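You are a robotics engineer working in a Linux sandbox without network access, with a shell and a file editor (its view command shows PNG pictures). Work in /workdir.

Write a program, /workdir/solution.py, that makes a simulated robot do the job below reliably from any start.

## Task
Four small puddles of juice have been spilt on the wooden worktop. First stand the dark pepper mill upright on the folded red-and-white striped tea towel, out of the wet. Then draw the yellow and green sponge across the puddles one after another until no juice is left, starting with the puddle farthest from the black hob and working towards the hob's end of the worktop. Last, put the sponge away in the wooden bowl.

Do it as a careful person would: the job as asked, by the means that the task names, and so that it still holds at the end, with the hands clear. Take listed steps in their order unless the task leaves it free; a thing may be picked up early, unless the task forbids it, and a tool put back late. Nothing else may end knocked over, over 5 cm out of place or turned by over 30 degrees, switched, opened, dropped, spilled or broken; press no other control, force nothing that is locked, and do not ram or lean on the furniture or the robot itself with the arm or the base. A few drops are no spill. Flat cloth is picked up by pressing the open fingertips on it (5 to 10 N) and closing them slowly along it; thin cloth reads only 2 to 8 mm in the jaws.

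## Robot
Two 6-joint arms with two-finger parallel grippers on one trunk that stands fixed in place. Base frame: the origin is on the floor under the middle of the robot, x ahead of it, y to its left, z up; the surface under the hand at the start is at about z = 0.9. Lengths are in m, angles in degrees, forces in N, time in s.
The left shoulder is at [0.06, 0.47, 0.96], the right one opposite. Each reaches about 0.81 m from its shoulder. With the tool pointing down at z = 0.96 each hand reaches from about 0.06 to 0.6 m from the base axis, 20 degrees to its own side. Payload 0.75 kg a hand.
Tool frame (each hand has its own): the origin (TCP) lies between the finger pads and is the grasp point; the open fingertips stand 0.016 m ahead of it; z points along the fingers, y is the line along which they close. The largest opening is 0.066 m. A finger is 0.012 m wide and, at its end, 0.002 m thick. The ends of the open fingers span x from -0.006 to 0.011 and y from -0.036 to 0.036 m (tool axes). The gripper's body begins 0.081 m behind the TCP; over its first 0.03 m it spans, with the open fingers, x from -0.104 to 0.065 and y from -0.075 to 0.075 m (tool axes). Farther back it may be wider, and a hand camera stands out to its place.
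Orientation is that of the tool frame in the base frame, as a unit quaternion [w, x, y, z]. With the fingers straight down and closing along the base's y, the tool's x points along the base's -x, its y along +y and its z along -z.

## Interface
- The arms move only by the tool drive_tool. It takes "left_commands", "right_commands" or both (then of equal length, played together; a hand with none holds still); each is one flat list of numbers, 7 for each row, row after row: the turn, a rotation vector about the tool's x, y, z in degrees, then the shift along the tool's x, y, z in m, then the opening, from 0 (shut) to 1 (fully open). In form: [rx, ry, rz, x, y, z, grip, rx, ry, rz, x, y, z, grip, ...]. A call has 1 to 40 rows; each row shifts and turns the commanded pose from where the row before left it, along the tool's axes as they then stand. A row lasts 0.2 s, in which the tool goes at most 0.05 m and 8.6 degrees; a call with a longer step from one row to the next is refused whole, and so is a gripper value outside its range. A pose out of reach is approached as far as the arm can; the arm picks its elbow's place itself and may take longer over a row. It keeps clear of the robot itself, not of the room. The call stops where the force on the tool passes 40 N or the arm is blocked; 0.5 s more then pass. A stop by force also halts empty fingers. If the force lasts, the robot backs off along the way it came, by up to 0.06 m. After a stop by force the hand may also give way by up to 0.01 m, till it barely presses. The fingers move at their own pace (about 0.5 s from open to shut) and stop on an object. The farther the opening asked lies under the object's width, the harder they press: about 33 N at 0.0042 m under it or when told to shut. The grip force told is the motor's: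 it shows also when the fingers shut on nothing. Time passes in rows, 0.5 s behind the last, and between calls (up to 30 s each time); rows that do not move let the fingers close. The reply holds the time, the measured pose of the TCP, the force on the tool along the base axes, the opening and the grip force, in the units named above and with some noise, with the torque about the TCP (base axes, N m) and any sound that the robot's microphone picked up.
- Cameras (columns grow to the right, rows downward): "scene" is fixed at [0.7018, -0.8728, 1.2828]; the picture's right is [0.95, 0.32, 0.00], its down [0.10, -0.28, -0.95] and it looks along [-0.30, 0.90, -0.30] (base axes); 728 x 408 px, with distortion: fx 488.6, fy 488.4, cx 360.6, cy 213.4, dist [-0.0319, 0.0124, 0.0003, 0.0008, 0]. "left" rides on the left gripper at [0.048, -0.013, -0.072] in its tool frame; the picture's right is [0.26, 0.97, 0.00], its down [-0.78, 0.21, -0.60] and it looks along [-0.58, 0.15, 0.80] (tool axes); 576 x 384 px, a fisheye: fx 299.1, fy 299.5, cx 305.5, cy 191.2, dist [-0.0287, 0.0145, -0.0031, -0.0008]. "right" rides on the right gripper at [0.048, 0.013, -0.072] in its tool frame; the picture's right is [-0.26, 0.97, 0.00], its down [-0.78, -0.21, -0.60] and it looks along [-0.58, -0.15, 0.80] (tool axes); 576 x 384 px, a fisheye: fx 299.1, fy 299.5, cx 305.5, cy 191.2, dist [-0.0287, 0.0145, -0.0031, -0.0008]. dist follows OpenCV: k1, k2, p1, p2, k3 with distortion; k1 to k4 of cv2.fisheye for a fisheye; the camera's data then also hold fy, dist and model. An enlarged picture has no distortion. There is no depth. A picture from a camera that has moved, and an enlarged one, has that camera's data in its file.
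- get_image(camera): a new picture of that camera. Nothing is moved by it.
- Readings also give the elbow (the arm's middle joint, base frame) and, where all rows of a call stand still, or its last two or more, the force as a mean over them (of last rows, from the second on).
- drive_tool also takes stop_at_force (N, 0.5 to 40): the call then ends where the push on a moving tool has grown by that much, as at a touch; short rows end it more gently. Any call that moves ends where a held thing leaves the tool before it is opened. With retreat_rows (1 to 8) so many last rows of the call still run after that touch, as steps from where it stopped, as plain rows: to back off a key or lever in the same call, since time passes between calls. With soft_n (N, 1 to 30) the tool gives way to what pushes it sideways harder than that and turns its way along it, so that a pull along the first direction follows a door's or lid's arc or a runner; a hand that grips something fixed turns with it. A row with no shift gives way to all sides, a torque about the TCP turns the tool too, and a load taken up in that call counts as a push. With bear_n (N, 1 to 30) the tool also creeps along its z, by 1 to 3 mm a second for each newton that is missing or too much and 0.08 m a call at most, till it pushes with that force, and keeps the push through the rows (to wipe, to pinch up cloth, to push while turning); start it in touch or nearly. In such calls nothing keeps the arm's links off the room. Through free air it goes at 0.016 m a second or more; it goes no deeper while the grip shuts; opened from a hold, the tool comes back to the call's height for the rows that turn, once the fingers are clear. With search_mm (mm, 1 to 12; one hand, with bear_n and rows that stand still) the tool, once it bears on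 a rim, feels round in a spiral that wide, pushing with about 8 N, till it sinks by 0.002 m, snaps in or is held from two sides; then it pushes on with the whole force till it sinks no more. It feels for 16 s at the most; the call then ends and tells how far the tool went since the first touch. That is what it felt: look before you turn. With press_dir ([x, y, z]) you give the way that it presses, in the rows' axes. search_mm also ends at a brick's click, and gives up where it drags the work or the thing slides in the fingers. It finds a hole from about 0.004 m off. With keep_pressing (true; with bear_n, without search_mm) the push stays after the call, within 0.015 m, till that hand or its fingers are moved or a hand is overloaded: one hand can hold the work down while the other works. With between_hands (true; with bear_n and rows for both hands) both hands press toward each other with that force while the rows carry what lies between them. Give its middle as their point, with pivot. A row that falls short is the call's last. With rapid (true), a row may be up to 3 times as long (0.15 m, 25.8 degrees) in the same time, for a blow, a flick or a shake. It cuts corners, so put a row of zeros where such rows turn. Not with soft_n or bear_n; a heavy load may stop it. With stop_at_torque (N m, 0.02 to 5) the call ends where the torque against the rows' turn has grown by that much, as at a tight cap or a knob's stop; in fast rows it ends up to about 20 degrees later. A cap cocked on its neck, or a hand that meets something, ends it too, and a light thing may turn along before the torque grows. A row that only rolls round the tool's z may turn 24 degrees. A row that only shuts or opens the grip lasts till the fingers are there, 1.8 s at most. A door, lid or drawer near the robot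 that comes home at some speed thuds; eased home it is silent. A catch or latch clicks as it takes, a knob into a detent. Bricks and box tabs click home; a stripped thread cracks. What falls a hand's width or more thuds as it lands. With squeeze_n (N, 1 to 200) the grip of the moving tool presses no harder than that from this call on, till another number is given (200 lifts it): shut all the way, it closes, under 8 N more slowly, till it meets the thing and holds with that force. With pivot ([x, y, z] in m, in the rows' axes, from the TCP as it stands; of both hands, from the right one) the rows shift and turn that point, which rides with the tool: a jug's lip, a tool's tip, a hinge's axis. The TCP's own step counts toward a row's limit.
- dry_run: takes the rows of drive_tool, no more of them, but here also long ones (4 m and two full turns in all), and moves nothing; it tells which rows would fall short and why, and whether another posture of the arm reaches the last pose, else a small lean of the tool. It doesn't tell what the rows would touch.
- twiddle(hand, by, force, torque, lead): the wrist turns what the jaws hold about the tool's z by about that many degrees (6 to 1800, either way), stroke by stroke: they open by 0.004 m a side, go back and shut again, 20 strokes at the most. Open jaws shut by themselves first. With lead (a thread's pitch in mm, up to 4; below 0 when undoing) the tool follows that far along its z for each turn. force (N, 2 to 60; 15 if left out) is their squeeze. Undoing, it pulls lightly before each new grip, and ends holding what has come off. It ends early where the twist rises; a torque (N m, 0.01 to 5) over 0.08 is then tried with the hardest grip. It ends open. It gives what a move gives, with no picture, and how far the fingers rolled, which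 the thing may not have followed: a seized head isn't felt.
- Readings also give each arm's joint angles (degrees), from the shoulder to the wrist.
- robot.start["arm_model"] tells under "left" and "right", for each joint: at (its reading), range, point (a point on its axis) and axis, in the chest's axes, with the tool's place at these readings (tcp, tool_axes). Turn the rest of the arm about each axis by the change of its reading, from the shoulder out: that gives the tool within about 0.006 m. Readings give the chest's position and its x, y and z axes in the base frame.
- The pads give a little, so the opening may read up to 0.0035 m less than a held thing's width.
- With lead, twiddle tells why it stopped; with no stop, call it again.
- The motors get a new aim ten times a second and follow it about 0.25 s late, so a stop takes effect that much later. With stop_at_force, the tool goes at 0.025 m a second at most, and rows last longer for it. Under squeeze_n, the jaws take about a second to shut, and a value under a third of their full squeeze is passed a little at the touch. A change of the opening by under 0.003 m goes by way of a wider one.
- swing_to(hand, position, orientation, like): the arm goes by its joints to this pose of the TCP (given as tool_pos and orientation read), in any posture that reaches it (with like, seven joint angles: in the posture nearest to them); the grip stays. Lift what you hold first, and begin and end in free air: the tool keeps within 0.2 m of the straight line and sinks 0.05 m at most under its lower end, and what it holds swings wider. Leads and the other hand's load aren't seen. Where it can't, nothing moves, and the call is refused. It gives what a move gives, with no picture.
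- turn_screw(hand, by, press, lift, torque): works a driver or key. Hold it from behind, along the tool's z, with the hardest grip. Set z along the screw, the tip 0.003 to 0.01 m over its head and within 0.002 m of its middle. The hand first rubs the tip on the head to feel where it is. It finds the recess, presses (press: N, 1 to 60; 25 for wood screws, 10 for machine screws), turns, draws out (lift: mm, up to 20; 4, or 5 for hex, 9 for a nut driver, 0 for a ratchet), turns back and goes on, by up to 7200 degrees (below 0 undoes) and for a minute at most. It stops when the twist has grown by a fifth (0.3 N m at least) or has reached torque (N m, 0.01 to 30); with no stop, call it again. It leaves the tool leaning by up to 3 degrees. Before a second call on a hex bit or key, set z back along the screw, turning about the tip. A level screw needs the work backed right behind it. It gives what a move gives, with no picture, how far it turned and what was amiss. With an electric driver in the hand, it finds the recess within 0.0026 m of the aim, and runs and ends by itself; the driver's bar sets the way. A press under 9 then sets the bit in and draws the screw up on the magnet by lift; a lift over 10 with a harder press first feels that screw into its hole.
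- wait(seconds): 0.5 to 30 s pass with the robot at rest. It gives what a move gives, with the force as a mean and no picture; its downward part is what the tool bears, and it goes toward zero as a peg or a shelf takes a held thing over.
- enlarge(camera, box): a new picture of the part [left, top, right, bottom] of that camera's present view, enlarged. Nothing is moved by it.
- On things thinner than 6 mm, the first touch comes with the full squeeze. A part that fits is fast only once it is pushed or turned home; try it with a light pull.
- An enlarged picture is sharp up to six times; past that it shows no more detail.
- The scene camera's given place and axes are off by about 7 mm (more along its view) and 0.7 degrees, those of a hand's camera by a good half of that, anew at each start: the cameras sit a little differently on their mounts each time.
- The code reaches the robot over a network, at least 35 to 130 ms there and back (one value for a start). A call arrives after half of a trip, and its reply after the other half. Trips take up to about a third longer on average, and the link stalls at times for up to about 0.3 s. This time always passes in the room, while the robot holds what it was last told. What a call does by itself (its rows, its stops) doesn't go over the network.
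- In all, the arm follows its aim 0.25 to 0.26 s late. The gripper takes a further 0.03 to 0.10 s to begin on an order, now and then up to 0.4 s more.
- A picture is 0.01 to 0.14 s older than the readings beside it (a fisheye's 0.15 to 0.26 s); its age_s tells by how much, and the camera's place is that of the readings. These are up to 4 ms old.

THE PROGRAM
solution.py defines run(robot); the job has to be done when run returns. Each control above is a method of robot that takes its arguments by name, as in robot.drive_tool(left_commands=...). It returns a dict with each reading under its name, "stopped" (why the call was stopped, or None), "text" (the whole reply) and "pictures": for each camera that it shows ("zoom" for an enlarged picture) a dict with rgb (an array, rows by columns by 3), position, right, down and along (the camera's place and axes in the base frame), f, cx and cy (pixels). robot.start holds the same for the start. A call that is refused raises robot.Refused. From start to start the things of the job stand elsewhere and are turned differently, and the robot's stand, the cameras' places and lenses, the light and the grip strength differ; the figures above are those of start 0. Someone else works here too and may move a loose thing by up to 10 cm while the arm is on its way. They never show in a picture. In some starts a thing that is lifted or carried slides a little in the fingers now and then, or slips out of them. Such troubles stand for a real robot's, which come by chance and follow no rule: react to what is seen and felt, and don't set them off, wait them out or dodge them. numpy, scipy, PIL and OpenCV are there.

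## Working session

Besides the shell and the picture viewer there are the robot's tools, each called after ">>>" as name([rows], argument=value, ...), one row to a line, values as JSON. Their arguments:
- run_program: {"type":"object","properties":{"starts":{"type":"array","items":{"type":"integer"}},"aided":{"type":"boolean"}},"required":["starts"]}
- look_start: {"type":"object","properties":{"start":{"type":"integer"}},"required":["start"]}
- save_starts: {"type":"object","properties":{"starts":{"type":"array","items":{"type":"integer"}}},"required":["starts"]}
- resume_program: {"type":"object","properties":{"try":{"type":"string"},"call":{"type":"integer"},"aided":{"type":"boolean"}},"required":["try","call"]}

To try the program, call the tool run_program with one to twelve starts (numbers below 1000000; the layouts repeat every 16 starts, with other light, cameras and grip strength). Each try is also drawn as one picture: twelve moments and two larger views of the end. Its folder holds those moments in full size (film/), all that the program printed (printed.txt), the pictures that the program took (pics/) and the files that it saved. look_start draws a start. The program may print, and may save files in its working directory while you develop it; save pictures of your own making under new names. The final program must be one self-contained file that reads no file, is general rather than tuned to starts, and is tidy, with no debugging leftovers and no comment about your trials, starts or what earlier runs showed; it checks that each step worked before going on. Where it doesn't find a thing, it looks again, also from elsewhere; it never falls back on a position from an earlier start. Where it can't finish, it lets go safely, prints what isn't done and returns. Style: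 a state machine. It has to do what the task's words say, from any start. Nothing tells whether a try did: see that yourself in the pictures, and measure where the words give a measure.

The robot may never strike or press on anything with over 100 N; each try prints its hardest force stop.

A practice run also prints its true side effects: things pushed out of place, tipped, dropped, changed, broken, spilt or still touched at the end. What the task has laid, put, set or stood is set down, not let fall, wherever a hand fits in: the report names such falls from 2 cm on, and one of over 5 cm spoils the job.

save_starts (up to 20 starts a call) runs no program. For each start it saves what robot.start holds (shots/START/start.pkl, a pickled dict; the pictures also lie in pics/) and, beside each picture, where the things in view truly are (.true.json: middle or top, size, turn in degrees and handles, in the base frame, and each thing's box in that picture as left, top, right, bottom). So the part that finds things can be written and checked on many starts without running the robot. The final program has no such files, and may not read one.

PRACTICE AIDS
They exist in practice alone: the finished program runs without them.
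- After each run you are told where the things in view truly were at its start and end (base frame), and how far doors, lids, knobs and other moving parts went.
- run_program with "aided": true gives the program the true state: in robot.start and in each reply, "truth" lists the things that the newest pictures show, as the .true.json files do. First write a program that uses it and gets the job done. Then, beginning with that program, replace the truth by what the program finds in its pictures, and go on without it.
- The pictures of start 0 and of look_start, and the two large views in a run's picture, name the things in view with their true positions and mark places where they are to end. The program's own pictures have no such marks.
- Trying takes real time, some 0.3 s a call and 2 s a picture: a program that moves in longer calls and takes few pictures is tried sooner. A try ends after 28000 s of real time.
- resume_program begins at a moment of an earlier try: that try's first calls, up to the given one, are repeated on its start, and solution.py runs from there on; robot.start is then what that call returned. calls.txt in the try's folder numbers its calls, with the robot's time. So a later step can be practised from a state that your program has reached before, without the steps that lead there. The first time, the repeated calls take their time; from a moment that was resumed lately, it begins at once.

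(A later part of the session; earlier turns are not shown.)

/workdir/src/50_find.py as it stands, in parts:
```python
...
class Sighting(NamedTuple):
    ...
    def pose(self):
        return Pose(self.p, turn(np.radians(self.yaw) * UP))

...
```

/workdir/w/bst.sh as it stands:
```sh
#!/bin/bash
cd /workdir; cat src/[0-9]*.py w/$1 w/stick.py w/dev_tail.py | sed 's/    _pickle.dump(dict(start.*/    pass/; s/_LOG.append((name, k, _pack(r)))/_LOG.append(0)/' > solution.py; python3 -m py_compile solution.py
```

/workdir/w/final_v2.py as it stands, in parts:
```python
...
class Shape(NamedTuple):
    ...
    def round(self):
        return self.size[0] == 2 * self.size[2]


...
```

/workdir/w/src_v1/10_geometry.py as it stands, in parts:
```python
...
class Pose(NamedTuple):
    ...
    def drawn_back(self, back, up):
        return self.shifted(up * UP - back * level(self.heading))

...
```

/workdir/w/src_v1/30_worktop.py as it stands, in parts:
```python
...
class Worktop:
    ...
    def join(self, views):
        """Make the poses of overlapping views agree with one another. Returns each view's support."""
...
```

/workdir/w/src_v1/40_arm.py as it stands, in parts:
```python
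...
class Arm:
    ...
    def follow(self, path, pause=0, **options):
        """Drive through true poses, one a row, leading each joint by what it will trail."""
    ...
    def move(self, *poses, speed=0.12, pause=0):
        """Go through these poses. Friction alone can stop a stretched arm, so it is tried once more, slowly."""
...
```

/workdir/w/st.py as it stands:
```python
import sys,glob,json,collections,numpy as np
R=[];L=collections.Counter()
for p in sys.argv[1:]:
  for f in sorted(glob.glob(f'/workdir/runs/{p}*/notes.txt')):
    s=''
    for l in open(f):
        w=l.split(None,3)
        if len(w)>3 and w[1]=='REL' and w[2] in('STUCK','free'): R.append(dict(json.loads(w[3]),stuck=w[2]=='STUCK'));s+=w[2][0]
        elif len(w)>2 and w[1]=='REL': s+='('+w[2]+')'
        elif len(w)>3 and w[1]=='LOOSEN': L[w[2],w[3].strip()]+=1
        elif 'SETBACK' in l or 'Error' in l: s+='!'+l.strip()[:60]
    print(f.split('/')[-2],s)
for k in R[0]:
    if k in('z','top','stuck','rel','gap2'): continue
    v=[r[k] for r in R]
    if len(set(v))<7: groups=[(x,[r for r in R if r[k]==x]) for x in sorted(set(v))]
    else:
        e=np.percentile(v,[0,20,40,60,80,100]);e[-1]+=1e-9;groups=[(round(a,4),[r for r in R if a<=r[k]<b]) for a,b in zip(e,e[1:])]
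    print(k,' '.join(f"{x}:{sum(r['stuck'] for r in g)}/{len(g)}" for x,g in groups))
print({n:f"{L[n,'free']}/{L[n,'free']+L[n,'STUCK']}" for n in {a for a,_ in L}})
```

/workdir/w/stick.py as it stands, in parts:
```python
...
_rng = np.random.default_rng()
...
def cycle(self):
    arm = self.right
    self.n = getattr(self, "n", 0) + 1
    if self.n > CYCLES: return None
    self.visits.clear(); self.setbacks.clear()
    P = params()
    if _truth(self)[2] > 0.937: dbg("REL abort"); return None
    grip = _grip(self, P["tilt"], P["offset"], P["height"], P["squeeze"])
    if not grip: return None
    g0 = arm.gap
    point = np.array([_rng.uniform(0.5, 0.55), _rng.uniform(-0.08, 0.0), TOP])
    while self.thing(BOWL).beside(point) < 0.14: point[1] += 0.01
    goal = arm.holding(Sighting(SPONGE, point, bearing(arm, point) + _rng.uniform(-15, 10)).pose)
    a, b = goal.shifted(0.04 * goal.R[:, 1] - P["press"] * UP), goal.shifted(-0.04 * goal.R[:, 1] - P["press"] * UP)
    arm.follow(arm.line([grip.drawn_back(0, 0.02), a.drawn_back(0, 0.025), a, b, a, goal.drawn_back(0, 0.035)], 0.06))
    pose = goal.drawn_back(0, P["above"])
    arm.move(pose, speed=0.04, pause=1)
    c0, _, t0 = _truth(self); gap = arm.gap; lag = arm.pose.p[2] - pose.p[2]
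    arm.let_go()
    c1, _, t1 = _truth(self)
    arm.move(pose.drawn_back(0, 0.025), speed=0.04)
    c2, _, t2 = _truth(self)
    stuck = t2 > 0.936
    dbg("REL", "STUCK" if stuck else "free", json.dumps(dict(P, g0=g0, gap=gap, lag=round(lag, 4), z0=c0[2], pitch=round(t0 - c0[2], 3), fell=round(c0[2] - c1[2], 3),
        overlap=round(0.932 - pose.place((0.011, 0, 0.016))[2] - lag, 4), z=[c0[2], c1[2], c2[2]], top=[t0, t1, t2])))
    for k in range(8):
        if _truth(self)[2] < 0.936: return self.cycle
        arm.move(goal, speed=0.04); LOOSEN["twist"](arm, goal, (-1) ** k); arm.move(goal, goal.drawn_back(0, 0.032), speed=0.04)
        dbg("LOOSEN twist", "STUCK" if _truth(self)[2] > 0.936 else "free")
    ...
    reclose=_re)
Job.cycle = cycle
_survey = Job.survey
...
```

```bash
cd /workdir; grep -l "REL " runs/*/notes.txt | sed 's/runs.//; s/_start.*//' | sort | uniq -c | tr '\n' ' '; echo; for p in $(grep -l "REL " runs/*/notes.txt | sed 's/runs.//; s/_start.*//' | sort -u); do echo "== $p"; python3 w/st.py $p 2>&1 | cut -c1-260; done; cat w/stick1.py; python3 - <<'E'
import glob,re
for f in sorted(glob.glob('/workdir/runs/05[56]_*/calls.txt'))+sorted(glob.glob('/workdir/runs/04[789]_*/calls.txt'))+sorted(glob.glob('/workdir/runs/050_*/calls.txt')):
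    s=''.join(l.split()[-1][0] for l in open(f) if l.strip())
    i=s.rfind('ee'); print(f.split('/')[-2], s[i+2:])
E
```

```text
      4 044       4 045       4 046 
== 044
044_start1010 S!ValueError: all the input array dimensions except for the co
044_start1031 S!ValueError: all the input array dimensions except for the co
044_start220 ffffffffS!ValueError: all the input array dimensions except for the co
044_start223 fffffS!ValueError: all the input array dimensions except for the co
tilt 38:0/5 46:1/3 54:3/9
offset -0.0014:1/4 0.0112:0/3 0.0144:1/3 0.0157:0/3 0.0165:2/4
height 0.023:1/7 0.028:2/3 0.032:1/7
squeeze 6:1/5 9:3/12
above 0.005:4/17
exit along:0/7 slow:4/5 up:0/5
gap 0.0452:1/4 0.0463:1/3 0.0473:1/3 0.0494:0/3 0.0508:1/4
moved 0.0:0/7 0.001:2/7 0.002:2/3
{}
== 045
045_start1031 ffS(leaning)
045_start220 fff(abort)
045_start221 fff![146] SETBACK the sponge slipped out of the fingers![157] SETBACK the sponge is not to be seen(abort)
045_start223 Sfff(abort)
tilt 38:1/2 46:1/11
offset 0.008:1/6 0.015:0/3 0.022:1/4
height 0.028:1/6 0.033:1/7
squeeze 9:2/13
steeper 0:0/1 8:1/8 16:1/4
drop 0.009:0/3 0.016:2/10
exit along:1/9 up:1/4
gap 0.0356:1/3 0.0413:0/2 0.0434:0/3 0.0454:0/1 0.0477:1/4
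z0 0.942:0/3 0.9434:1/1 0.948:0/3 0.949:0/2 0.95:1/4
pitch 0.018:0/3 0.0204:0/2 0.0218:0/3 0.0232:0/2 0.0266:2/3
fell 0.0:1/3 0.0042:0/1 0.011:0/0 0.011:0/5 0.013:1/4
{'table-twist': '3/6', 'table-reclose': '2/4', 'bowl-reclose': '0/2', 'table-first': '3/11', 'bowl-twist': '2/4'}
== 046
046_start1010 ffffffffffffSfffff(entry-caught)(entry-caught)Sf
046_start1031 ffffffffSffffSffffff
046_start221 ffffffff(entry-caught)ffffffffffff
046_start223 fff(entry-caught)Sffffffff(entry-caught)ffffffff
tilt 38:3/42 46:2/38
offset 0.008:4/39 0.015:1/41
height 0.028:4/34 0.031:1/23 0.034:0/23
squeeze 9:5/80
above 0.014:4/49 0.02:1/31
press 0.004:3/34 0.007:2/46
g0 0.0239:2/16 0.0449:0/16 0.0463:0/11 0.047:1/19 0.0476:2/18
gap 0.0171:2/16 0.0387:1/15 0.0404:0/17 0.0428:0/16 0.0456:2/16
lag -0.005:0/16 -0.0033:0/15 -0.0025:1/14 -0.0021:1/19 -0.0014:3/16
z0 0.92:2/11 0.923:0/16 0.925:1/21 0.9264:1/10 0.93:1/22
pitch 0.016:0/4 0.017:2/21 0.018:0/0 0.018:1/32 0.019:2/23
fell -0.007:2/11 0.007:0/16 0.009:1/21 0.0104:1/10 0.014:1/22
overlap 0.0012:0/15 0.0061:0/15 0.0088:1/18 0.0107:4/16 0.013:0/16
{'twist': '5/6'}
CYCLES = 20
def params():
    return dict(tilt=int(_rng.choice([38, 46])), offset=float(_rng.choice([0.008, 0.015])), height=float(_rng.choice([0.028, 0.031, 0.034])),
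                squeeze=9, above=float(_rng.choice([0.014, 0.02])), press=float(_rng.choice([0.004, 0.007])))
055_start400 dggddggddddddgdgddggggdgggdd
055_start401 dggddggddddddgdgddggggdgggdd
055_start402 dggdggddddddgdgddggggdgggdd
055_start403 dggdggddddddgdgddggggdgggd
055_start404 dggdggddddddgdgddggggdgggdd
055_start405 dggdggddddddgdgddggggdgggdd
055_start406 dggddggddddddgdgddggggdgggdd
055_start407 dggdggddddddgdgddggggdgggd
055_start408 dggdggddddddgdgdddggggdgggd
055_start409 dggdggddddddgdgddggggdgggd
055_start410 dggdggddddddgdgddggggdgggdd
055_start411 dggddggddddddgdgddggggdgggdd
056_start412 dggdggddddddgdgddggggdgggdd
056_start413 dggdggddddddgdgddggggdgggdd
056_start414 dggddggddddddgdgddggggdgggdd
056_start415 dggdggddddddgdgddggggdgggd
056_start5016 dggddggddddddgdgdgddddddgdgddggggdgggd
056_start5017 dggdggddddddgdgddggggdgggd
056_start5018 dggdggddddddgdgddggggdgggdd
056_start5019 dggdggddddddgdgdgddddddgdgddggggdgggdd
056_start5020 dggddggddddddgdgdddggggdgggd
056_start5021 dggdggddddddgdgddggggdgggdd
056_start5022 dggddggddddddgdgddggggdgggdd
056_start5023 dggdggddddddgdgddggggdgggd
047_start232 dggddggddddddgdgddggggdgggd
047_start233 dggdggddddddgdgddggggdgggd
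047_start234 dggdggddddddgdgddggggdgggdd
047_start235 dggddggddddddgdgddggggdgggdd
047_start236 dggddggddddddgdgddggggdgggdd
047_start237 dggdggddddddgdgddggggdgggd
047_start238 dggdggddddddgdgddggggdgggdd
047_start239 dggdggddddddgdgddggggdgggd
048_start224 dggdggddddddgdgddggggdgggdd
048_start225 dggddggddddddgdgddggggdgggdd
048_start226 dggdggddddddgdgddggggdgggdd
048_start227 dggdggddddddgdgddggggdgggd
048_start228 dggdggddddddgdgdgddddddgdgdgddddddgdgddggggdgggd
048_start229 dggdggddddddgdgddggggdgggdd
048_start230 dggddggddddddgdgdgddddddgdgddggggdgggd
048_start231 dggdggddddddgdgddggggdgggd
049_start300 dggddggddddddgdgddggggdgggdd
049_start301 dggdggddddddgdgddggggdgggdd
049_start302 dggdggddddddgdgddggggdgggdd
049_start303 dggdggddddddgdgddggggdgggd
049_start304 dggdggddddddgdgddggggdgggdd
049_start305 dggdggddddddgdgddggggdgggdd
049_start306 dggdggddddddgdgddggggdgggdd
049_start307 dggdggddddddgdgddggggdgggd
050_start308 dggdggddddddgdgdddggggdgggd
050_start309 dggdggddddddgdgddggggdgggdd
050_start310 dggddggddddddgdgddggggdgggdd
050_start311 dggdggddddddgdgddggggdgggd
050_start312 dggdggddddddgdgddggggdgggd
050_start313 dggdggddddddgdgddggggdgggd
050_start314 dggdggddddddgdgddggggdgggd
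050_start315 dggdggddddddgdgddggggdgggdd
```

```bash
cd /workdir; tail -28 runs/056_start5017/calls.txt | head -16; cat > solution.py <<'E'
import numpy as np
def run(robot):
    def show(tag):
        for cam in ("scene", "left", "right"):
            r = robot.get_image(camera=cam)
            t = {x["name"]: x for x in r["truth"]}.get("sponge")
            if t:
                print(tag, cam, t["centre"], t["top_z"], r["right_tool_pos"], r["right_finger_gap"]); return
    show("before")
    robot.drive_tool(right_commands=[0, 0, 0, 0, 0, 0, 1.0])
    show("opened")
    robot.wait(seconds=1)
    show("later")
E
```

```text
146 292.3 s enlarge
147 292.5 s enlarge
148 295.2 s drive_tool
149 295.3 s get_image
150 296.6 s get_image
151 300.4 s drive_tool
152 300.6 s get_image
153 301.6 s get_image
154 303.7 s drive_tool
155 306.3 s drive_tool
156 308.7 s drive_tool
157 310.1 s drive_tool
158 311.3 s drive_tool
159 313.1 s drive_tool
160 313.1 s get_image
161 315.1 s drive_tool
```

>>> resume_program(try="056_start5017", call=156, aided=true)

```text
start 5017: the program crashed; ended at 308 s after 1 calls; force stops 0; side effects: sponge is still touched; picture: runs/057_start5017/film.png
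truly, at the start (base frame, m): pepper mill middle [0.582, 0.122, 0.937], turned -40.0 degrees; folded tea towel middle [0.409, 0.296, 0.908], turned 23.0 degrees; sponge middle [0.563, -0.11, 0.916]; wooden bowl middle [0.471, -0.399, 0.931], turned -3.0 degrees
truly, at the end (base frame, m): pepper mill middle [0.414, 0.293, 0.954], turned -33.0 degrees; folded tea towel middle [0.409, 0.296, 0.908], turned 23.0 degrees; sponge middle [0.474, -0.4, 0.952]; wooden bowl middle [0.471, -0.399, 0.931], turned -3.0 degrees; kitchen scale middle [0.62, -0.62, 0.909], turned -90.0 degrees; kitchen scale tare button middle [0.534, -0.675, 0.919], slid to -0.0 (shut 0.0, open 0.002); head of the pepper mill middle [0.414, 0.293, 1.021], turned to 0.0 degrees (shut 0.0, open 360.0); top of the pepper mill middle [0.414, 0.293, 0.989], turned -33.0 degrees; front white chopping board middle [0.843, -0.375, 0.904], turned -90.0 degrees; sprig of rosemary middle [0.815, -0.538, 0.909], turned 2.0 degrees; ramekin middle [0.57, -0.81, 0.923], turned -90.0 degrees; tied bunch of rosemary middle [0.659, 0.173, 1.055], turned -89.0 degrees; dip dish middle [0.85, -0.6, 0.915], turned -90.0 degrees
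truly, parts that move: head of the pepper mill turns from 0 (shut) to 360 (open) degrees: 0 at the start, 0 to 0 on the way, 0 at the end; right double base unit door turns from 0 (shut) to 108 (open) degrees: 0 at the start, 0 to 0 on the way, 0 at the end; kitchen scale tare button slides from 0 (shut) to 2 (open) mm: -0 at the start, -0 to -0 on the way, -0 at the end
Traceback (most recent call last):
  File "solution.py", line 9, in run
    show("before")
    ~~~~^^^^^^^^^^
  File "solution.py", line 8, in show
    print(tag, cam, t["centre"], t["top_z"], r["right_tool_pos"], r["right_finger_gap"]); return
                                             ~^^^^^^^^^^^^^^^^^^
KeyError: 'right_tool_pos'
```

```bash
cd /workdir; cp w/final_v2.py solution.py
```

```text
(no output)
```

```bash
cd /workdir; cat > solution.py <<'E'
def run(robot):
    for cam in ("scene", "left", "right"):
        t = {x["name"]: x for x in robot.get_image(camera=cam)["truth"]}.get("sponge")
        if t:
            print(cam, t["centre"], t["top_z"])
E
```

```text
(no output)
```

>>> resume_program(try="056_start5017", call=157, aided=true)

```text
start 5017: the program ran to its end; ended at 310 s after 3 calls; force stops 0; side effects: none; picture: runs/058_start5017/film.png
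truly, at the start (base frame, m): pepper mill middle [0.582, 0.122, 0.937], turned -40.0 degrees; folded tea towel middle [0.409, 0.296, 0.908], turned 23.0 degrees; sponge middle [0.563, -0.11, 0.916]; wooden bowl middle [0.471, -0.399, 0.931], turned -3.0 degrees
truly, at the end (base frame, m): pepper mill middle [0.414, 0.293, 0.954], turned -33.0 degrees; folded tea towel middle [0.409, 0.296, 0.908], turned 23.0 degrees; sponge middle [0.472, -0.4, 0.937]; wooden bowl middle [0.471, -0.399, 0.931], turned -3.0 degrees; kitchen scale middle [0.62, -0.62, 0.909], turned -90.0 degrees; kitchen scale tare button middle [0.534, -0.675, 0.919], slid to -0.0 (shut 0.0, open 0.002); head of the pepper mill middle [0.414, 0.293, 1.021], turned to 0.0 degrees (shut 0.0, open 360.0); top of the pepper mill middle [0.414, 0.293, 0.989], turned -33.0 degrees; front white chopping board middle [0.843, -0.375, 0.904], turned -90.0 degrees; sprig of rosemary middle [0.815, -0.538, 0.909], turned 2.0 degrees; ramekin middle [0.57, -0.81, 0.923], turned -90.0 degrees; tied bunch of rosemary middle [0.659, 0.173, 1.055], turned -89.0 degrees; dip dish middle [0.85, -0.6, 0.915], turned -90.0 degrees
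truly, parts that move: kitchen scale tare button slides from 0 (shut) to 2 (open) mm: -0 at the start, -0 to -0 on the way, -0 at the end; head of the pepper mill turns from 0 (shut) to 360 (open) degrees: 0 at the start, 0 to 0 on the way, 0 at the end
scene [0.472, -0.4, 0.937] 0.953
left [0.472, -0.4, 0.937] 0.953
right [0.472, -0.4, 0.937] 0.953
```

>>> resume_program(try="056_start5017", call=158, aided=true)

```text
start 5017: the program ran to its end; ended at 311 s after 3 calls; force stops 0; side effects: none; picture: runs/059_start5017/film.png
truly, at the start (base frame, m): pepper mill middle [0.582, 0.122, 0.937], turned -40.0 degrees; folded tea towel middle [0.409, 0.296, 0.908], turned 23.0 degrees; sponge middle [0.563, -0.11, 0.916]; wooden bowl middle [0.471, -0.399, 0.931], turned -3.0 degrees
truly, at the end (base frame, m): pepper mill middle [0.414, 0.293, 0.954], turned -33.0 degrees; folded tea towel middle [0.409, 0.296, 0.908], turned 23.0 degrees; sponge middle [0.472, -0.4, 0.937]; wooden bowl middle [0.471, -0.399, 0.931], turned -3.0 degrees; kitchen scale middle [0.62, -0.62, 0.909], turned -90.0 degrees; kitchen scale tare button middle [0.534, -0.675, 0.919], slid to -0.0 (shut 0.0, open 0.002); head of the pepper mill middle [0.414, 0.293, 1.021], turned to 0.0 degrees (shut 0.0, open 360.0); top of the pepper mill middle [0.414, 0.293, 0.989], turned -33.0 degrees; front white chopping board middle [0.843, -0.375, 0.904], turned -90.0 degrees; sprig of rosemary middle [0.815, -0.538, 0.909], turned 2.0 degrees; ramekin middle [0.57, -0.81, 0.923], turned -90.0 degrees; tied bunch of rosemary middle [0.659, 0.173, 1.055], turned -89.0 degrees; dip dish middle [0.85, -0.6, 0.915], turned -90.0 degrees
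truly, parts that move: kitchen scale tare button slides from 0 (shut) to 2 (open) mm: -0 at the start, -0 to -0 on the way, -0 at the end; head of the pepper mill turns from 0 (shut) to 360 (open) degrees: 0 at the start, 0 to 0 on the way, 0 at the end
scene [0.472, -0.4, 0.937] 0.953
left [0.472, -0.4, 0.937] 0.953
right [0.472, -0.4, 0.937] 0.953
```

```bash
cd /workdir; cp w/final_v2.py solution.py
```

```text
(no output)
```

```bash
cd /workdir; for s in 220 223 1031; do echo == $s; tail -9 runs/045_start$s/notes.txt | cut -c1-330; done; grep -n "^CYCLES" -A22 runs/045_start220/solution.py | head -40; grep -n "dbg(" src/60_job.py | cut -c1-170
```

```text
== 220
[153] REL free {"tilt": 46, "offset": 0.008, "height": 0.028, "squeeze": 9, "steeper": 16, "drop": 0.009, "exit": "along", "gap": 0.0483, "z0": 0.942, "pitch": 0.026, "fell": 0.003, "z": [0.942, 0.939, 0.97], "top": [0.968, 0.961, 1.0]}
[157] END 0.941 0.97 0.008
[159] find sponge 1 [ 0.5609 -0.2994  0.925 ] 36 0.58
[166] took 0.031 5.4
[175] LOOSEN table-first STUCK
[185] LOOSEN table-twist STUCK
[188] == cycle
[188] REL abort
[188] cpu 55.2628
== 223
[173] END 0.938 0.957 0.003
[175] find sponge 1 [ 0.4817 -0.4274  0.922 ] 5 0.76
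[182] took 0.042 5.7
[191] LOOSEN table-first STUCK
[202] LOOSEN table-reclose STUCK
[213] LOOSEN table-reclose free
[216] == cycle
[216] REL abort
[216] cpu 48.4445
== 1031
[137] REL STUCK {"tilt": 38, "offset": 0.022, "height": 0.033, "squeeze": 9, "steeper": 8, "drop": 0.016, "exit": "along", "gap": 0.0356, "z0": 0.944, "pitch": 0.027, "fell": 0.001, "z": [0.944, 0.943, 0.987], "top": [0.971, 0.967, 1.022]}
[148] LOOSEN bowl-reclose STUCK
[159] LOOSEN bowl-reclose STUCK
[169] LOOSEN bowl-twist STUCK
[179] LOOSEN bowl-twist STUCK
[189] LOOSEN bowl-twist free
[193] END 0.949 0.991 0.019
[193] REL leaning
[193] cpu 53.3482
1645:CYCLES = 14
1646-def params():
1647-    return dict(tilt=int(_rng.choice([38, 46])), offset=float(_rng.choice([0.008, 0.015, 0.022])), height=float(_rng.choice([0.028, 0.033])),
1648-                squeeze=9, steeper=int(_rng.choice([0, 8, 16])), drop=float(_rng.choice([0.009, 0.016])), exit=str(_rng.choice(["up", "along"])))
1649-def release(arm, bowl, P):
1650-    while True:
1651-        pose = Pose.aimed(bowl.p, bearing(arm, bowl.p), arm.hold.inverse().tilt - P["steeper"])
1652-        pose = pose.shifted(bowl.p + (0.037 + P["drop"]) * UP - (pose @ arm.hold).place(0.016 * UP))
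1653-        if room(arm, bowl, pose) > 0.011: return pose
1654-        if P["drop"] < 0.016: P["drop"] = 0.016
1655-        else: P["steeper"] += 8
1656-def leave(self, arm, rest, P):
1657-    arm.move(rest.shifted(-0.032 / -rest.R[2, 2] * rest.R[:, 2]) if P["exit"] == "along" else rest.drawn_back(0, 0.032), speed=0.04, pause=1)
1658-
1659-# ---- release experiment (development only)
1660-import json
1661-_rng = np.random.default_rng()
1662-def _truth(job):
1663-    t = job.robot.truth["sponge"]; c = np.array(t["corners"])
1664-    e = [c[1] - c[0], c[2] - c[1]]; e = max(e, key=np.linalg.norm)
1665-    return np.array(t["centre"]), heading_of(e), t["top_z"]
1666-def _grip(self, tilt, offset, height, squeeze=9):
1667-    arm = self.right
34:            dbg("==", state.__name__)
40:                dbg("SETBACK", setback)
164:        dbg(peek(self, arm, "sponge"))
251:        dbg("at", (arm.pose.p - grip().p) * 1000)
255:        dbg(peek(self, arm, "pepper mill"))
275:        dbg(peek(self, arm, "pepper mill"))
302:        dbg("plan", risk, arm.name, first.p, first.heading, first.tilt, last and (last.p.round(3), last.heading))
341:        dbg("at", (lags[-1] - lags[1]) * 1000)
349:        dbg(peek(self, arm, "sponge"))
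361:        dbg("pressed", (arm.pose.p - end.p) * 1000, peek(self, arm, "sponge"))
374:            dbg("left", [None if part is None else len(part) for part in remains])
404:        dbg("release", release.p, release.heading, release.tilt, self.right.hold.inverse().tilt)
417:        dbg("green", "/".join(str(count * 4 // 100) for count in counts))
```

```bash
cd /workdir; cat > w/stick2.py <<'E'
CYCLES = 24
def params():
    return dict(tilt=int(_rng.choice([38, 46])), offset=float(_rng.choice([0.008, 0.015])), height=0.031,
                squeeze=9, above=float(_rng.choice([0.006, 0.011, 0.016])), press=0.004, exit=str(_rng.choice(["slow", "quick"])))
E
python3 - <<'E'
s=open('/workdir/w/stick.py').read()
s=s.replace('    arm.move(pose.drawn_back(0, 0.025), speed=0.04)\n    c2,','    clear = goal.drawn_back(0, 0.033)\n    arm.follow([clear], 2) if P["exit"] == "quick" else arm.move(clear, speed=0.04)\n    c2,')
open('/workdir/w/stick_b.py','w').write(s)
print(s[s.index('Job.cycle'):])
E
sed 's/w\/stick.py/w\/stick_b.py/' w/bst.sh > w/bst2.sh; chmod +x w/bst2.sh; w/bst2.sh stick2.py; grep -c quick solution.py; grep -h cpu runs/046_*/notes.txt; ls -l --time-style=full-iso -d runs/045_start223 runs/046*
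```

```text
Job.cycle = cycle
_survey = Job.survey
def survey(self):
    _survey(self); self.mill_done = True; self.robot.get_image(camera="scene")
    return self.approach_sponge
Job.survey = survey
Job.grip_sponge = lambda self: self.cycle
Job.choose = lambda self: self.survey if self.puddles is None else self.cycle

2
[331] cpu 83.5128
[311] cpu 83.2964
[312] cpu 85.144
[312] cpu 69.643
drwxr-xr-x 4 agent agent 4096 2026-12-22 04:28:03.231303456 +0000 runs/045_start223
drwxr-xr-x 4 agent agent 4096 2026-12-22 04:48:11.739345107 +0000 runs/046_start1010
drwxr-xr-x 4 agent agent 4096 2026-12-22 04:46:39.175341917 +0000 runs/046_start1031
drwxr-xr-x 4 agent agent 4096 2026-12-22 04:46:32.071341672 +0000 runs/046_start221
drwxr-xr-x 4 agent agent 4096 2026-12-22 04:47:06.399342855 +0000 runs/046_start223
```

>>> run_program(starts=[221,223,1010,1031,5017,5019], aided=true)

```text
start 221: the program ran to its end; ended at 790 s after 381 calls; force stops 9, the hardest at 40 N; side effects: none; picture: runs/060_start221/film.png
truly, at the start (base frame, m): pepper mill middle [0.632, 0.272, 0.937], turned -40.0 degrees; folded tea towel middle [0.385, 0.37, 0.908], turned -49.0 degrees; sponge middle [0.617, 0.036, 0.916]; wooden bowl middle [0.635, -0.222, 0.931], turned -81.0 degrees; head of the pepper mill middle [0.632, 0.272, 1.004], turned to 0.0 degrees (shut 0.0, open 360.0); tied bunch of rosemary middle [0.709, 0.323, 1.055], turned -89.0 degrees
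truly, at the end (base frame, m): pepper mill middle [0.632, 0.272, 0.937], turned -40.0 degrees; folded tea towel middle [0.385, 0.37, 0.908], turned -49.0 degrees; sponge middle [0.541, -0.02, 0.916]; wooden bowl middle [0.635, -0.222, 0.931], turned -81.0 degrees; head of the pepper mill middle [0.632, 0.272, 1.004], turned to 0.0 degrees (shut 0.0, open 360.0); faceted glass middle [0.722, 0.313, 0.948], turned -40.0 degrees; tied bunch of rosemary middle [0.709, 0.323, 1.055], turned -89.0 degrees; big steel bowl of curd cheese middle [0.873, 0.194, 0.942], turned -90.0 degrees; front white chopping board middle [0.893, -0.225, 0.904], turned -90.0 degrees
truly, parts that move: head of the pepper mill turns from 0 (shut) to 360 (open) degrees: 0 at the start, 0 to 0 on the way, 0 at the end; kitchen scale tare button slides from 0 (shut) to 2 (open) mm: -0 at the start, -0 to -0 on the way, -0 at the end
cycle: the right arm was stopped
cycle: the right arm was stopped
Not done: not all juice is wiped up; the sponge is not in the bowl.

start 223: the program ran to its end; ended at 799 s after 364 calls; force stops 0; side effects: none; picture: runs/060_start223/film.png
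truly, at the start (base frame, m): pepper mill middle [0.582, 0.122, 0.937], turned -40.0 degrees; folded tea towel middle [0.395, 0.262, 0.908], turned 123.0 degrees; sponge middle [0.571, -0.17, 0.916]; wooden bowl middle [0.485, -0.428, 0.931], turned 175.0 degrees
truly, at the end (base frame, m): pepper mill middle [0.582, 0.122, 0.937], turned -40.0 degrees; folded tea towel middle [0.395, 0.262, 0.908], turned 123.0 degrees; sponge middle [0.539, -0.064, 0.916]; wooden bowl middle [0.485, -0.428, 0.931], turned 175.0 degrees; top of the pepper mill middle [0.582, 0.122, 0.972], turned -40.0 degrees; head of the pepper mill middle [0.582, 0.122, 1.004], turned to 0.0 degrees (shut 0.0, open 360.0); faceted glass middle [0.672, 0.163, 0.948], turned -40.0 degrees; tied bunch of rosemary middle [0.659, 0.173, 1.055], turned -89.0 degrees; big steel bowl of curd cheese middle [0.823, 0.044, 0.942], turned -90.0 degrees; tablespoon in the cheese middle [0.903, 0.12, 0.966], turned -144.0 degrees; steel bowl of chopped herbs middle [0.94, -0.181, 0.935], turned -90.0 degrees; front white chopping board middle [0.843, -0.375, 0.904], turned -90.0 degrees
truly, parts that move: kitchen scale tare button slides from 0 (shut) to 2 (open) mm: -0 at the start, -0 to -0 on the way, -0 at the end; head of the pepper mill turns from 0 (shut) to 360 (open) degrees: 0 at the start, 0 to 0 on the way, 0 at the end
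Not done: not all juice is wiped up; the sponge is not in the bowl.

start 1010: the program ran to its end; ended at 785 s after 374 calls; force stops 0; side effects: none; picture: runs/060_start1010/film.png
truly, at the start (base frame, m): pepper mill middle [0.582, 0.272, 0.937], turned -40.0 degrees; folded tea towel middle [0.314, 0.436, 0.908], turned 119.0 degrees; sponge middle [0.534, 0.118, 0.916]; wooden bowl middle [0.508, -0.27, 0.931], turned 150.0 degrees; kitchen scale tare button middle [0.534, -0.525, 0.919], slid to -0.0 (shut 0.0, open 0.002); head of the pepper mill middle [0.582, 0.272, 1.004], turned to 0.0 degrees (shut 0.0, open 360.0); tied bunch of rosemary middle [0.659, 0.323, 1.055], turned -89.0 degrees; kitchen scale middle [0.62, -0.47, 0.909], turned -90.0 degrees; ramekin middle [0.57, -0.66, 0.923], turned -90.0 degrees
truly, at the end (base frame, m): pepper mill middle [0.582, 0.272, 0.937], turned -40.0 degrees; folded tea towel middle [0.314, 0.436, 0.908], turned 119.0 degrees; sponge middle [0.538, -0.054, 0.933]; wooden bowl middle [0.508, -0.27, 0.931], turned 150.0 degrees; head of the pepper mill middle [0.582, 0.272, 1.004], turned to 0.0 degrees (shut 0.0, open 360.0); front white chopping board middle [0.843, -0.225, 0.904], turned -90.0 degrees; big steel bowl of curd cheese middle [0.823, 0.194, 0.942], turned -90.0 degrees; faceted glass middle [0.672, 0.313, 0.948], turned -40.0 degrees; steel bowl of chopped herbs middle [0.94, -0.031, 0.935], turned -90.0 degrees; kitchen scale middle [0.62, -0.47, 0.909], turned -90.0 degrees; tied bunch of rosemary middle [0.659, 0.323, 1.055], turned -89.0 degrees
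truly, parts that move: kitchen scale tare button slides from 0 (shut) to 2 (open) mm: -0 at the start, -0 to -0 on the way, -0 at the end; head of the pepper mill turns from 0 (shut) to 360 (open) degrees: 0 at the start, 0 to 0 on the way, 0 at the end
Not done: not all juice is wiped up; the sponge is not in the bowl.

start 1031: the program ran to its end; ended at 878 s after 419 calls; force stops 0; side effects: none; picture: runs/060_start1031/film.png
truly, at the start (base frame, m): pepper mill middle [0.582, 0.222, 0.937], turned -40.0 degrees; folded tea towel middle [0.423, 0.383, 0.908], turned 159.0 degrees; sponge middle [0.577, -0.051, 0.916]; wooden bowl middle [0.585, -0.23, 0.931], turned -90.0 degrees
truly, at the end (base frame, m): pepper mill middle [0.582, 0.222, 0.937], turned -40.0 degrees; folded tea towel middle [0.423, 0.383, 0.908], turned 159.0 degrees; sponge middle [0.522, -0.019, 0.916]; wooden bowl middle [0.585, -0.23, 0.931], turned -90.0 degrees; head of the pepper mill middle [0.582, 0.222, 1.004], turned to 0.0 degrees (shut 0.0, open 360.0); faceted glass middle [0.672, 0.263, 0.948], turned -40.0 degrees; tied bunch of rosemary middle [0.659, 0.273, 1.055], turned -89.0 degrees; big steel bowl of curd cheese middle [0.823, 0.144, 0.942], turned -90.0 degrees; front white chopping board middle [0.843, -0.275, 0.904], turned -90.0 degrees; steel bowl of chopped herbs middle [0.94, -0.081, 0.935], turned -90.0 degrees; tablespoon in the cheese middle [0.903, 0.22, 0.966], turned -144.0 degrees
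truly, parts that move: kitchen scale tare button slides from 0 (shut) to 2 (open) mm: -0 at the start, -0 to -0 on the way, -0 at the end; head of the pepper mill turns from 0 (shut) to 360 (open) degrees: 0 at the start, 0 to 0 on the way, 0 at the end
Not done: not all juice is wiped up; the sponge is not in the bowl.

start 5017: the program ran to its end; ended at 782 s after 360 calls; force stops 0; side effects: none; picture: runs/060_start5017/film.png
truly, at the start (base frame, m): pepper mill middle [0.582, 0.122, 0.937], turned -40.0 degrees; folded tea towel middle [0.409, 0.296, 0.908], turned 23.0 degrees; sponge middle [0.563, -0.11, 0.916]; wooden bowl middle [0.471, -0.399, 0.931], turned -3.0 degrees
truly, at the end (base frame, m): pepper mill middle [0.582, 0.122, 0.937], turned -40.0 degrees; folded tea towel middle [0.409, 0.296, 0.908], turned 23.0 degrees; sponge middle [0.533, -0.026, 0.916]; wooden bowl middle [0.471, -0.399, 0.931], turned -3.0 degrees; top of the pepper mill middle [0.582, 0.122, 0.972], turned -40.0 degrees; head of the pepper mill middle [0.582, 0.122, 1.004], turned to 0.0 degrees (shut 0.0, open 360.0); faceted glass middle [0.672, 0.163, 0.948], turned -40.0 degrees; tied bunch of rosemary middle [0.659, 0.173, 1.055], turned -89.0 degrees; big steel bowl of curd cheese middle [0.823, 0.043, 0.942], turned -90.0 degrees; tablespoon in the cheese middle [0.903, 0.119, 0.966], turned -144.0 degrees; steel bowl of chopped herbs middle [0.94, -0.181, 0.935], turned -90.0 degrees
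truly, parts that move: head of the pepper mill turns from 0 (shut) to 360 (open) degrees: 0 at the start, 0 to 0 on the way, 0 at the end; kitchen scale tare button slides from 0 (shut) to 2 (open) mm: -0 at the start, -0 to -0 on the way, -0 at the end
Not done: not all juice is wiped up; the sponge is not in the bowl.

start 5019: the program ran to its end; ended at 757 s after 347 calls; force stops 0; side effects: none; picture: runs/060_start5019/film.png
truly, at the start (base frame, m): pepper mill middle [0.582, 0.272, 0.937], turned -40.0 degrees; folded tea towel middle [0.357, 0.408, 0.908], turned -158.0 degrees; sponge middle [0.618, 0.003, 0.916]; wooden bowl middle [0.584, -0.244, 0.931], turned -89.0 degrees
truly, at the end (base frame, m): pepper mill middle [0.582, 0.272, 0.937], turned -40.0 degrees; folded tea towel middle [0.357, 0.408, 0.908], turned -158.0 degrees; sponge middle [0.505, -0.037, 0.916]; wooden bowl middle [0.584, -0.244, 0.931], turned -89.0 degrees; head of the pepper mill middle [0.582, 0.272, 1.004], turned to 0.0 degrees (shut 0.0, open 360.0); front white chopping board middle [0.843, -0.225, 0.904], turned -90.0 degrees; faceted glass middle [0.672, 0.313, 0.948], turned -40.0 degrees; big steel bowl of curd cheese middle [0.823, 0.194, 0.942], turned -90.0 degrees; tied bunch of rosemary middle [0.659, 0.323, 1.055], turned -89.0 degrees; steel bowl of chopped herbs middle [0.94, -0.031, 0.935], turned -90.0 degrees; kitchen scale middle [0.62, -0.47, 0.909], turned -90.0 degrees
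truly, parts that move: head of the pepper mill turns from 0 (shut) to 360 (open) degrees: 0 at the start, 0 to 0 on the way, 0 at the end; kitchen scale tare button slides from 0 (shut) to 2 (open) mm: -0 at the start, -0 to -0 on the way, -0 at the end
Not done: not all juice is wiped up; the sponge is not in the bowl.
```

```bash
cd /workdir; cp w/final_v2.py solution.py; python3 w/st.py 060 | cut -c1-220; python3 - <<'E'
import glob,json,collections
C=collections.Counter()
for f in glob.glob('/workdir/runs/060*/notes.txt'):
    for l in open(f):
        w=l.split(None,3)
        if len(w)>3 and w[1]=='REL' and w[2] in('STUCK','free'):
            r=json.loads(w[3]);C[r['above'],r['exit'],w[2]]+=1
for a in (0.006,0.011,0.016):
    print(a,[(e,C[a,e,'STUCK'],C[a,e,'STUCK']+C[a,e,'free']) for e in('slow','quick')])
E
```

```text
060_start1010 ffSfff(entry-caught)(entry-caught)fffffSfffffS(entry-caught)(entry-caught)S
060_start1031 ffS(entry-caught)fS(entry-caught)ffff(entry-caught)fSfSfff(entry-caught)ffffffff
060_start221 (entry-caught)![56] SETBACK the right arm was stopped![60] SETBACK the right arm was stopped(entry-caught)![73] SETBACK the right arm was stopped(entry-caught)SfSfffffffffffffffffff
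060_start223 ffffffffffSfffffffffffff
060_start5017 ffffffffffffSfffffffffff
060_start5019 fffSffffffffffffffffffff
tilt 38:10/74 46:3/63
offset 0.008:11/72 0.015:2/65
height 0.031:13/137
squeeze 9:13/137
above 0.006:5/41 0.011:3/42 0.016:5/54
press 0.004:13/137
exit quick:6/68 slow:7/69
g0 0.0223:1/27 0.0451:3/28 0.0462:4/27 0.0471:1/26 0.0482:4/29
gap 0.0211:2/27 0.0384:4/28 0.0415:1/26 0.0442:1/28 0.0451:5/28
lag -0.0057:4/24 -0.0035:1/29 -0.0027:4/29 -0.002:1/24 -0.0012:3/31
z0 0.917:4/19 0.918:1/36 0.9204:3/21 0.923:3/29 0.926:2/32
pitch 0.016:0/2 0.017:0/0 0.017:9/54 0.018:0/0 0.018:4/81
fell -0.001:6/21 0.002:1/32 0.004:2/24 0.007:3/29 0.01:1/31
overlap 0.0058:0/27 0.0112:4/28 0.0131:3/25 0.0153:1/29 0.019:5/28
{'twist': '12/30'}
0.006 [('slow', 4, 20), ('quick', 1, 21)]
0.011 [('slow', 2, 23), ('quick', 1, 19)]
0.016 [('slow', 1, 26), ('quick', 4, 28)]
```

```bash
cd /workdir; md5sum solution.py w/final_v2.py; cat src/[0-9]*.py | grep -v '^ *dbg(' | md5sum; python3 - <<'E'
import glob,json,collections
C=collections.Counter(); fell=collections.defaultdict(list)
for f in glob.glob('/workdir/runs/060*/notes.txt')+glob.glob('/workdir/runs/046*/notes.txt'):
    for l in open(f):
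        w=l.split(None,3)
        if len(w)>3 and w[1]=='REL' and w[2] in('STUCK','free'):
            r=json.loads(w[3]);C[r['tilt'],r['offset'],w[2]]+=1;C[r['above'],r['offset'],w[2]]+=1
            fell[r['above']].append(r['z0']-0.916)
for t in (38,46,0.006,0.011,0.014,0.016,0.02):
    print(t,[(o,C[t,o,'STUCK'],C[t,o,'STUCK']+C[t,o,'free']) for o in(0.008,0.015)])
import numpy as np
for a in sorted(fell): print(a,np.round(np.percentile(fell[a],[0,50,100]),4))
E
grep -v "REL free\|== cycle" runs/060_start221/notes.txt | head -40 | cut -c1-200; grep -h "STUCK {" runs/060*/notes.txt | python3 -c "
import sys,json
for l in sys.stdin:
    r=json.loads(l.split(None,3)[3]); print({k:r[k] for k in ('tilt','offset','above','exit','gap','z','top')})"; grep -h "LOOSEN\|STUCK {" runs/060*/notes.txt | awk '{printf "%s", ($2=="REL")?" ":substr($4,1,1)}'; echo; grep -h "release\|plan " runs/04[78]*/notes.txt 2>/dev/null | cut -c1-150 | head -50
```

```text
0c484f2a0c5dbb5c06ff6f55c38e3d6e  solution.py
0c484f2a0c5dbb5c06ff6f55c38e3d6e  w/final_v2.py
0c484f2a0c5dbb5c06ff6f55c38e3d6e  -
38 [(0.008, 10, 63), (0.015, 3, 53)]
46 [(0.008, 5, 48), (0.015, 0, 53)]
0.006 [(0.008, 5, 21), (0.015, 0, 20)]
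0.011 [(0.008, 3, 22), (0.015, 0, 20)]
0.014 [(0.008, 3, 24), (0.015, 1, 25)]
0.016 [(0.008, 3, 29), (0.015, 2, 25)]
0.02 [(0.008, 1, 15), (0.015, 0, 16)]
0.006 [0.001 0.002 0.003]
0.011 [0.003 0.005 0.008]
0.014 [0.004 0.008 0.012]
0.016 [0.004 0.01  0.016]
0.02 [0.01  0.014 0.018]
[2] == <lambda>
[2] == survey
[27] find pepper mill 11 [0.6321 0.2686 0.9   ] 0 0.73
[27] find tea towel 11 [0.381  0.3668 0.9   ] 40 0.62
[27] find sponge 11 [0.6122 0.0318 0.9   ] 68 0.85
[27] find bowl 11 [ 0.6254 -0.2264  0.9   ] 0 0.83
[27] puddles [(np.float64(0.98), [0.469, -0.01], 1872), (np.float64(0.96), [0.468, 0.169], 1624), (np.float64(0.96), [0.467, 0.079], 1604), (np.float64(0.97), [0.465, -0.101], 1516)]
[27] black [([1.25, -0.76], 522), ([0.68, -0.48], 80)]
[28] == approach_sponge
[28] plan 1.0795 left [0.6069 0.0378 0.944 ] -48.4516 50.0 (array([0.578, 0.039, 0.944]), -60.50818309016952)
[31] find sponge 1 [0.6126 0.0342 0.9   ] 68 0.98
[31] == shove_sponge
[33] find sponge 1 [0.6117 0.0349 0.9   ] 68 0.96
[41] find sponge 1 [0.5857 0.0326 0.9   ] 56 0.98
[41] == approach_sponge
[41] plan 0.4466 right [0.5733 0.0144 0.931 ] 55.6963 54.0 None
[44] find sponge 1 [0.5844 0.0295 0.9   ] 56 0.83
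[44] == <lambda>
[46] find sponge 1 [0.5835 0.029  0.9   ] 56 0.75
[51] REL entry-caught 0.932 0.946
[53] STOPPED stopped in row 3 (right hand): the force on the tool passed its limit at 40 N (the readings are from after the stop); the commanded pose is now the measured one
[55] STOPPED stopped in row 3 (right hand): the force on the tool passed its limit at 40 N (the readings are from after the stop); the commanded pose is now the measured one
[56] SETBACK the right arm was stopped
[56] == recover
[57] STOPPED stopped in row 3 (right hand): the force on the tool passed its limit at 40 N (the readings are from after the stop); the commanded pose is now the measured one
[59] STOPPED stopped in row 3 (right hand): the force on the tool passed its limit at 40 N (the readings are from after the stop); the commanded pose is now the measured one
[60] SETBACK the right arm was stopped
[60] == recover
[61] == <lambda>
[63] find sponge 1 [0.5864 0.0282 0.9   ] 49 0.74
[68] REL entry-caught 0.932 0.957
[70] STOPPED stopped in row 3 (right hand): the force on the tool passed its limit at 40 N (the readings are from after the stop); the commanded pose is now the measured one
[72] STOPPED stopped in row 3 (right hand): the force on the tool passed its limit at 40 N (the readings are from after the stop); the commanded pose is now the measured one
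[73] SETBACK the right arm was stopped
[73] == recover
[74] STOPPED stopped in row 3 (right hand): the force on the tool passed its limit at 40 N (the readings are from after the stop); the commanded pose is now the measured one
[76] == <lambda>
[78] find sponge 1 [0.5931 0.0268 0.9   ] 36 0.74
[83] REL entry-caught 0.932 0.957
[85] STOPPED stopped in row 5 (right hand): the force on the tool passed its limit at 40 N (the readings are from after the stop); the commanded pose is now the measured one
{'tilt': 38, 'offset': 0.008, 'above': 0.016, 'exit': 'quick', 'gap': 0.0384, 'z': [0.924, 0.916, 0.923], 'top': [0.942, 0.932, 0.947]}
{'tilt': 46, 'offset': 0.008, 'above': 0.016, 'exit': 'quick', 'gap': 0.0408, 'z': [0.926, 0.916, 0.921], 'top': [0.943, 0.932, 0.942]}
{'tilt': 38, 'offset': 0.008, 'above': 0.006, 'exit': 'slow', 'gap': 0.0395, 'z': [0.917, 0.916, 0.922], 'top': [0.934, 0.932, 0.943]}
{'tilt': 38, 'offset': 0.015, 'above': 0.016, 'exit': 'quick', 'gap': 0.0211, 'z': [0.932, 0.933, 0.933], 'top': [0.964, 0.965, 0.965]}
{'tilt': 46, 'offset': 0.008, 'above': 0.006, 'exit': 'quick', 'gap': 0.0477, 'z': [0.917, 0.916, 0.932], 'top': [0.934, 0.932, 0.951]}
{'tilt': 38, 'offset': 0.008, 'above': 0.016, 'exit': 'slow', 'gap': 0.0482, 'z': [0.925, 0.916, 0.927], 'top': [0.942, 0.932, 0.947]}
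{'tilt': 46, 'offset': 0.008, 'above': 0.006, 'exit': 'slow', 'gap': 0.0475, 'z': [0.918, 0.916, 0.925], 'top': [0.935, 0.932, 0.95]}
{'tilt': 38, 'offset': 0.008, 'above': 0.011, 'exit': 'slow', 'gap': 0.0478, 'z': [0.922, 0.916, 0.923], 'top': [0.939, 0.932, 0.946]}
{'tilt': 38, 'offset': 0.008, 'above': 0.011, 'exit': 'quick', 'gap': 0.0414, 'z': [0.921, 0.916, 0.924], 'top': [0.94, 0.932, 0.949]}
{'tilt': 38, 'offset': 0.008, 'above': 0.006, 'exit': 'slow', 'gap': 0.046, 'z': [0.917, 0.916, 0.923], 'top': [0.934, 0.932, 0.946]}
{'tilt': 38, 'offset': 0.008, 'above': 0.011, 'exit': 'slow', 'gap': 0.0429, 'z': [0.922, 0.922, 0.948], 'top': [0.941, 0.943, 0.969]}
{'tilt': 38, 'offset': 0.008, 'above': 0.006, 'exit': 'slow', 'gap': 0.0375, 'z': [0.917, 0.916, 0.929], 'top': [0.934, 0.932, 0.947]}
{'tilt': 38, 'offset': 0.015, 'above': 0.016, 'exit': 'quick', 'gap': 0.0443, 'z': [0.925, 0.916, 0.925], 'top': [0.942, 0.932, 0.95]}
 Sf Sf f SSSSSSSS SSSf f f Sf f f SSSSf f f
[77] plan 0.5119 right [ 0.6116 -0.183   0.931 ] -26.1953 46.0 None
[143] == release_sponge
[143] release [ 0.5636 -0.3746  0.9675] 10.6893 34.0106 46.0106
[81] plan 1.5775 right [ 0.5548 -0.1183  0.944 ] 55.6594 50.0 (array([ 0.559, -0.12 ,  0.944]), 86.19034779790417)
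[94] plan 0.5785 right [ 0.5548 -0.1085  0.931 ] -17.4706 38.0 None
[158] == release_sponge
[158] release [ 0.4603 -0.4047  0.9672] 9.2955 29.8765 37.8765
[82] plan 0.5427 right [ 0.5274 -0.0866  0.931 ] -25.0213 54.0 None
[151] == release_sponge
[151] release [ 0.4768 -0.3185  0.9698] 19.939 38.0102 54.0102
[81] plan 0.6555 right [ 0.5945 -0.007   0.931 ] 18.5847 54.0 None
[149] == release_sponge
[149] release [ 0.5668 -0.2547  0.9736] 23.1544 33.7601 53.7601
[75] plan 2.7877 right [6.211e-01 9.000e-04 9.440e-01] 39.9914 57.0 (array([ 0.559, -0.024,  0.944]), -1.8163855242314457)
[88] plan 0.3801 right [ 0.5701 -0.0323  0.931 ] 62.2077 46.0 None
[153] == release_sponge
[153] release [ 0.5573 -0.3038  0.9698] 18.4416 33.7467 45.7467
[80] plan 1.1041 left [0.6075 0.0383 0.944 ] -48.3708 50.0 (array([0.579, 0.039, 0.944]), -60.562718384915115)
[93] plan 0.4763 right [0.5739 0.0153 0.931 ] 56.3206 54.0 None
[158] == release_sponge
[158] release [ 0.6116 -0.2358  0.9734] 23.089 33.4221 53.4221
[82] plan 0.2169 right [ 0.5825 -0.0841  0.931 ] 41.1925 38.0 None
[147] == release_sponge
[147] release [ 0.5626 -0.3026  0.97  ] 18.647 33.8348 37.8348
[78] plan 0.0 right [ 0.5581 -0.1659  0.931 ] 5.9283 38.0 None
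[143] == release_sponge
[143] release [ 0.4755 -0.4232  0.971 ] 6.5746 38.0933 38.0933
[75] plan 0.7915 right [ 0.6186 -0.0351  0.931 ] 65.1895 54.0 None
[142] == release_sponge
[142] release [ 0.5607 -0.3322  0.9733] 15.4256 33.661 53.661
[76] plan 0.3673 right [ 0.5961 -0.0569  0.931 ] 6.8605 54.0 None
[142] == release_sponge
[142] release [ 0.6221 -0.2741  0.9723] 19.2902 37.9728 53.9728
[83] plan 2.8054 right [0.5339 0.1073 0.944 ] 60.714 64.0 (array([0.538, 0.016, 0.944]), 89.16375973395927)
[96] plan 0.18 right [0.5192 0.0215 0.931 ] 20.4112 54.0 None
[162] == release_sponge
[162] release [ 0.493  -0.2806  0.9752] 23.7285 37.9557 53.9557
[81] plan 0.9892 right [ 0.5718 -0.174   0.944 ] -10.4642 50.0 (array([ 0.572, -0.144,  0.944]), -7.231781238518685)
[94] plan 0.0 right [ 0.5772 -0.1515  0.931 ] 48.9177 38.0 None
[158] == release_sponge
[158] release [ 0.5576 -0.3541  0.9716] 13.3587 33.8484 37.8484
[81] plan 1.9314 right [ 0.5884 -0.0533  0.944 ] 18.0284 50.0 (array([ 0.591, -0.057,  0.944]), 52.18307141081539)
[94] plan 0.3944 right [ 0.5742 -0.05    0.931 ] 1.1959 54.0 None
[160] == release_sponge
[160] release [ 0.5524 -0.2548  0.9746] 23.5773 37.9449 53.9449
[80] plan 0.4885 right [0.5337 0.0298 0.931 ] 18.526 54.0 None
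[147] == release_sponge
[147] release [ 0.4976 -0.3252  0.9727] 18.4152 33.7642 53.7642
[83] plan 2.4832 left [0.6306 0.0434 0.944 ] -16.5667 57.0 (array([ 0.573, -0.042,  0.944]), -52.67126799965531)
[96] plan 0.5024 right [ 0.5762 -0.0583  0.931 ] 56.0691 38.0 None
```

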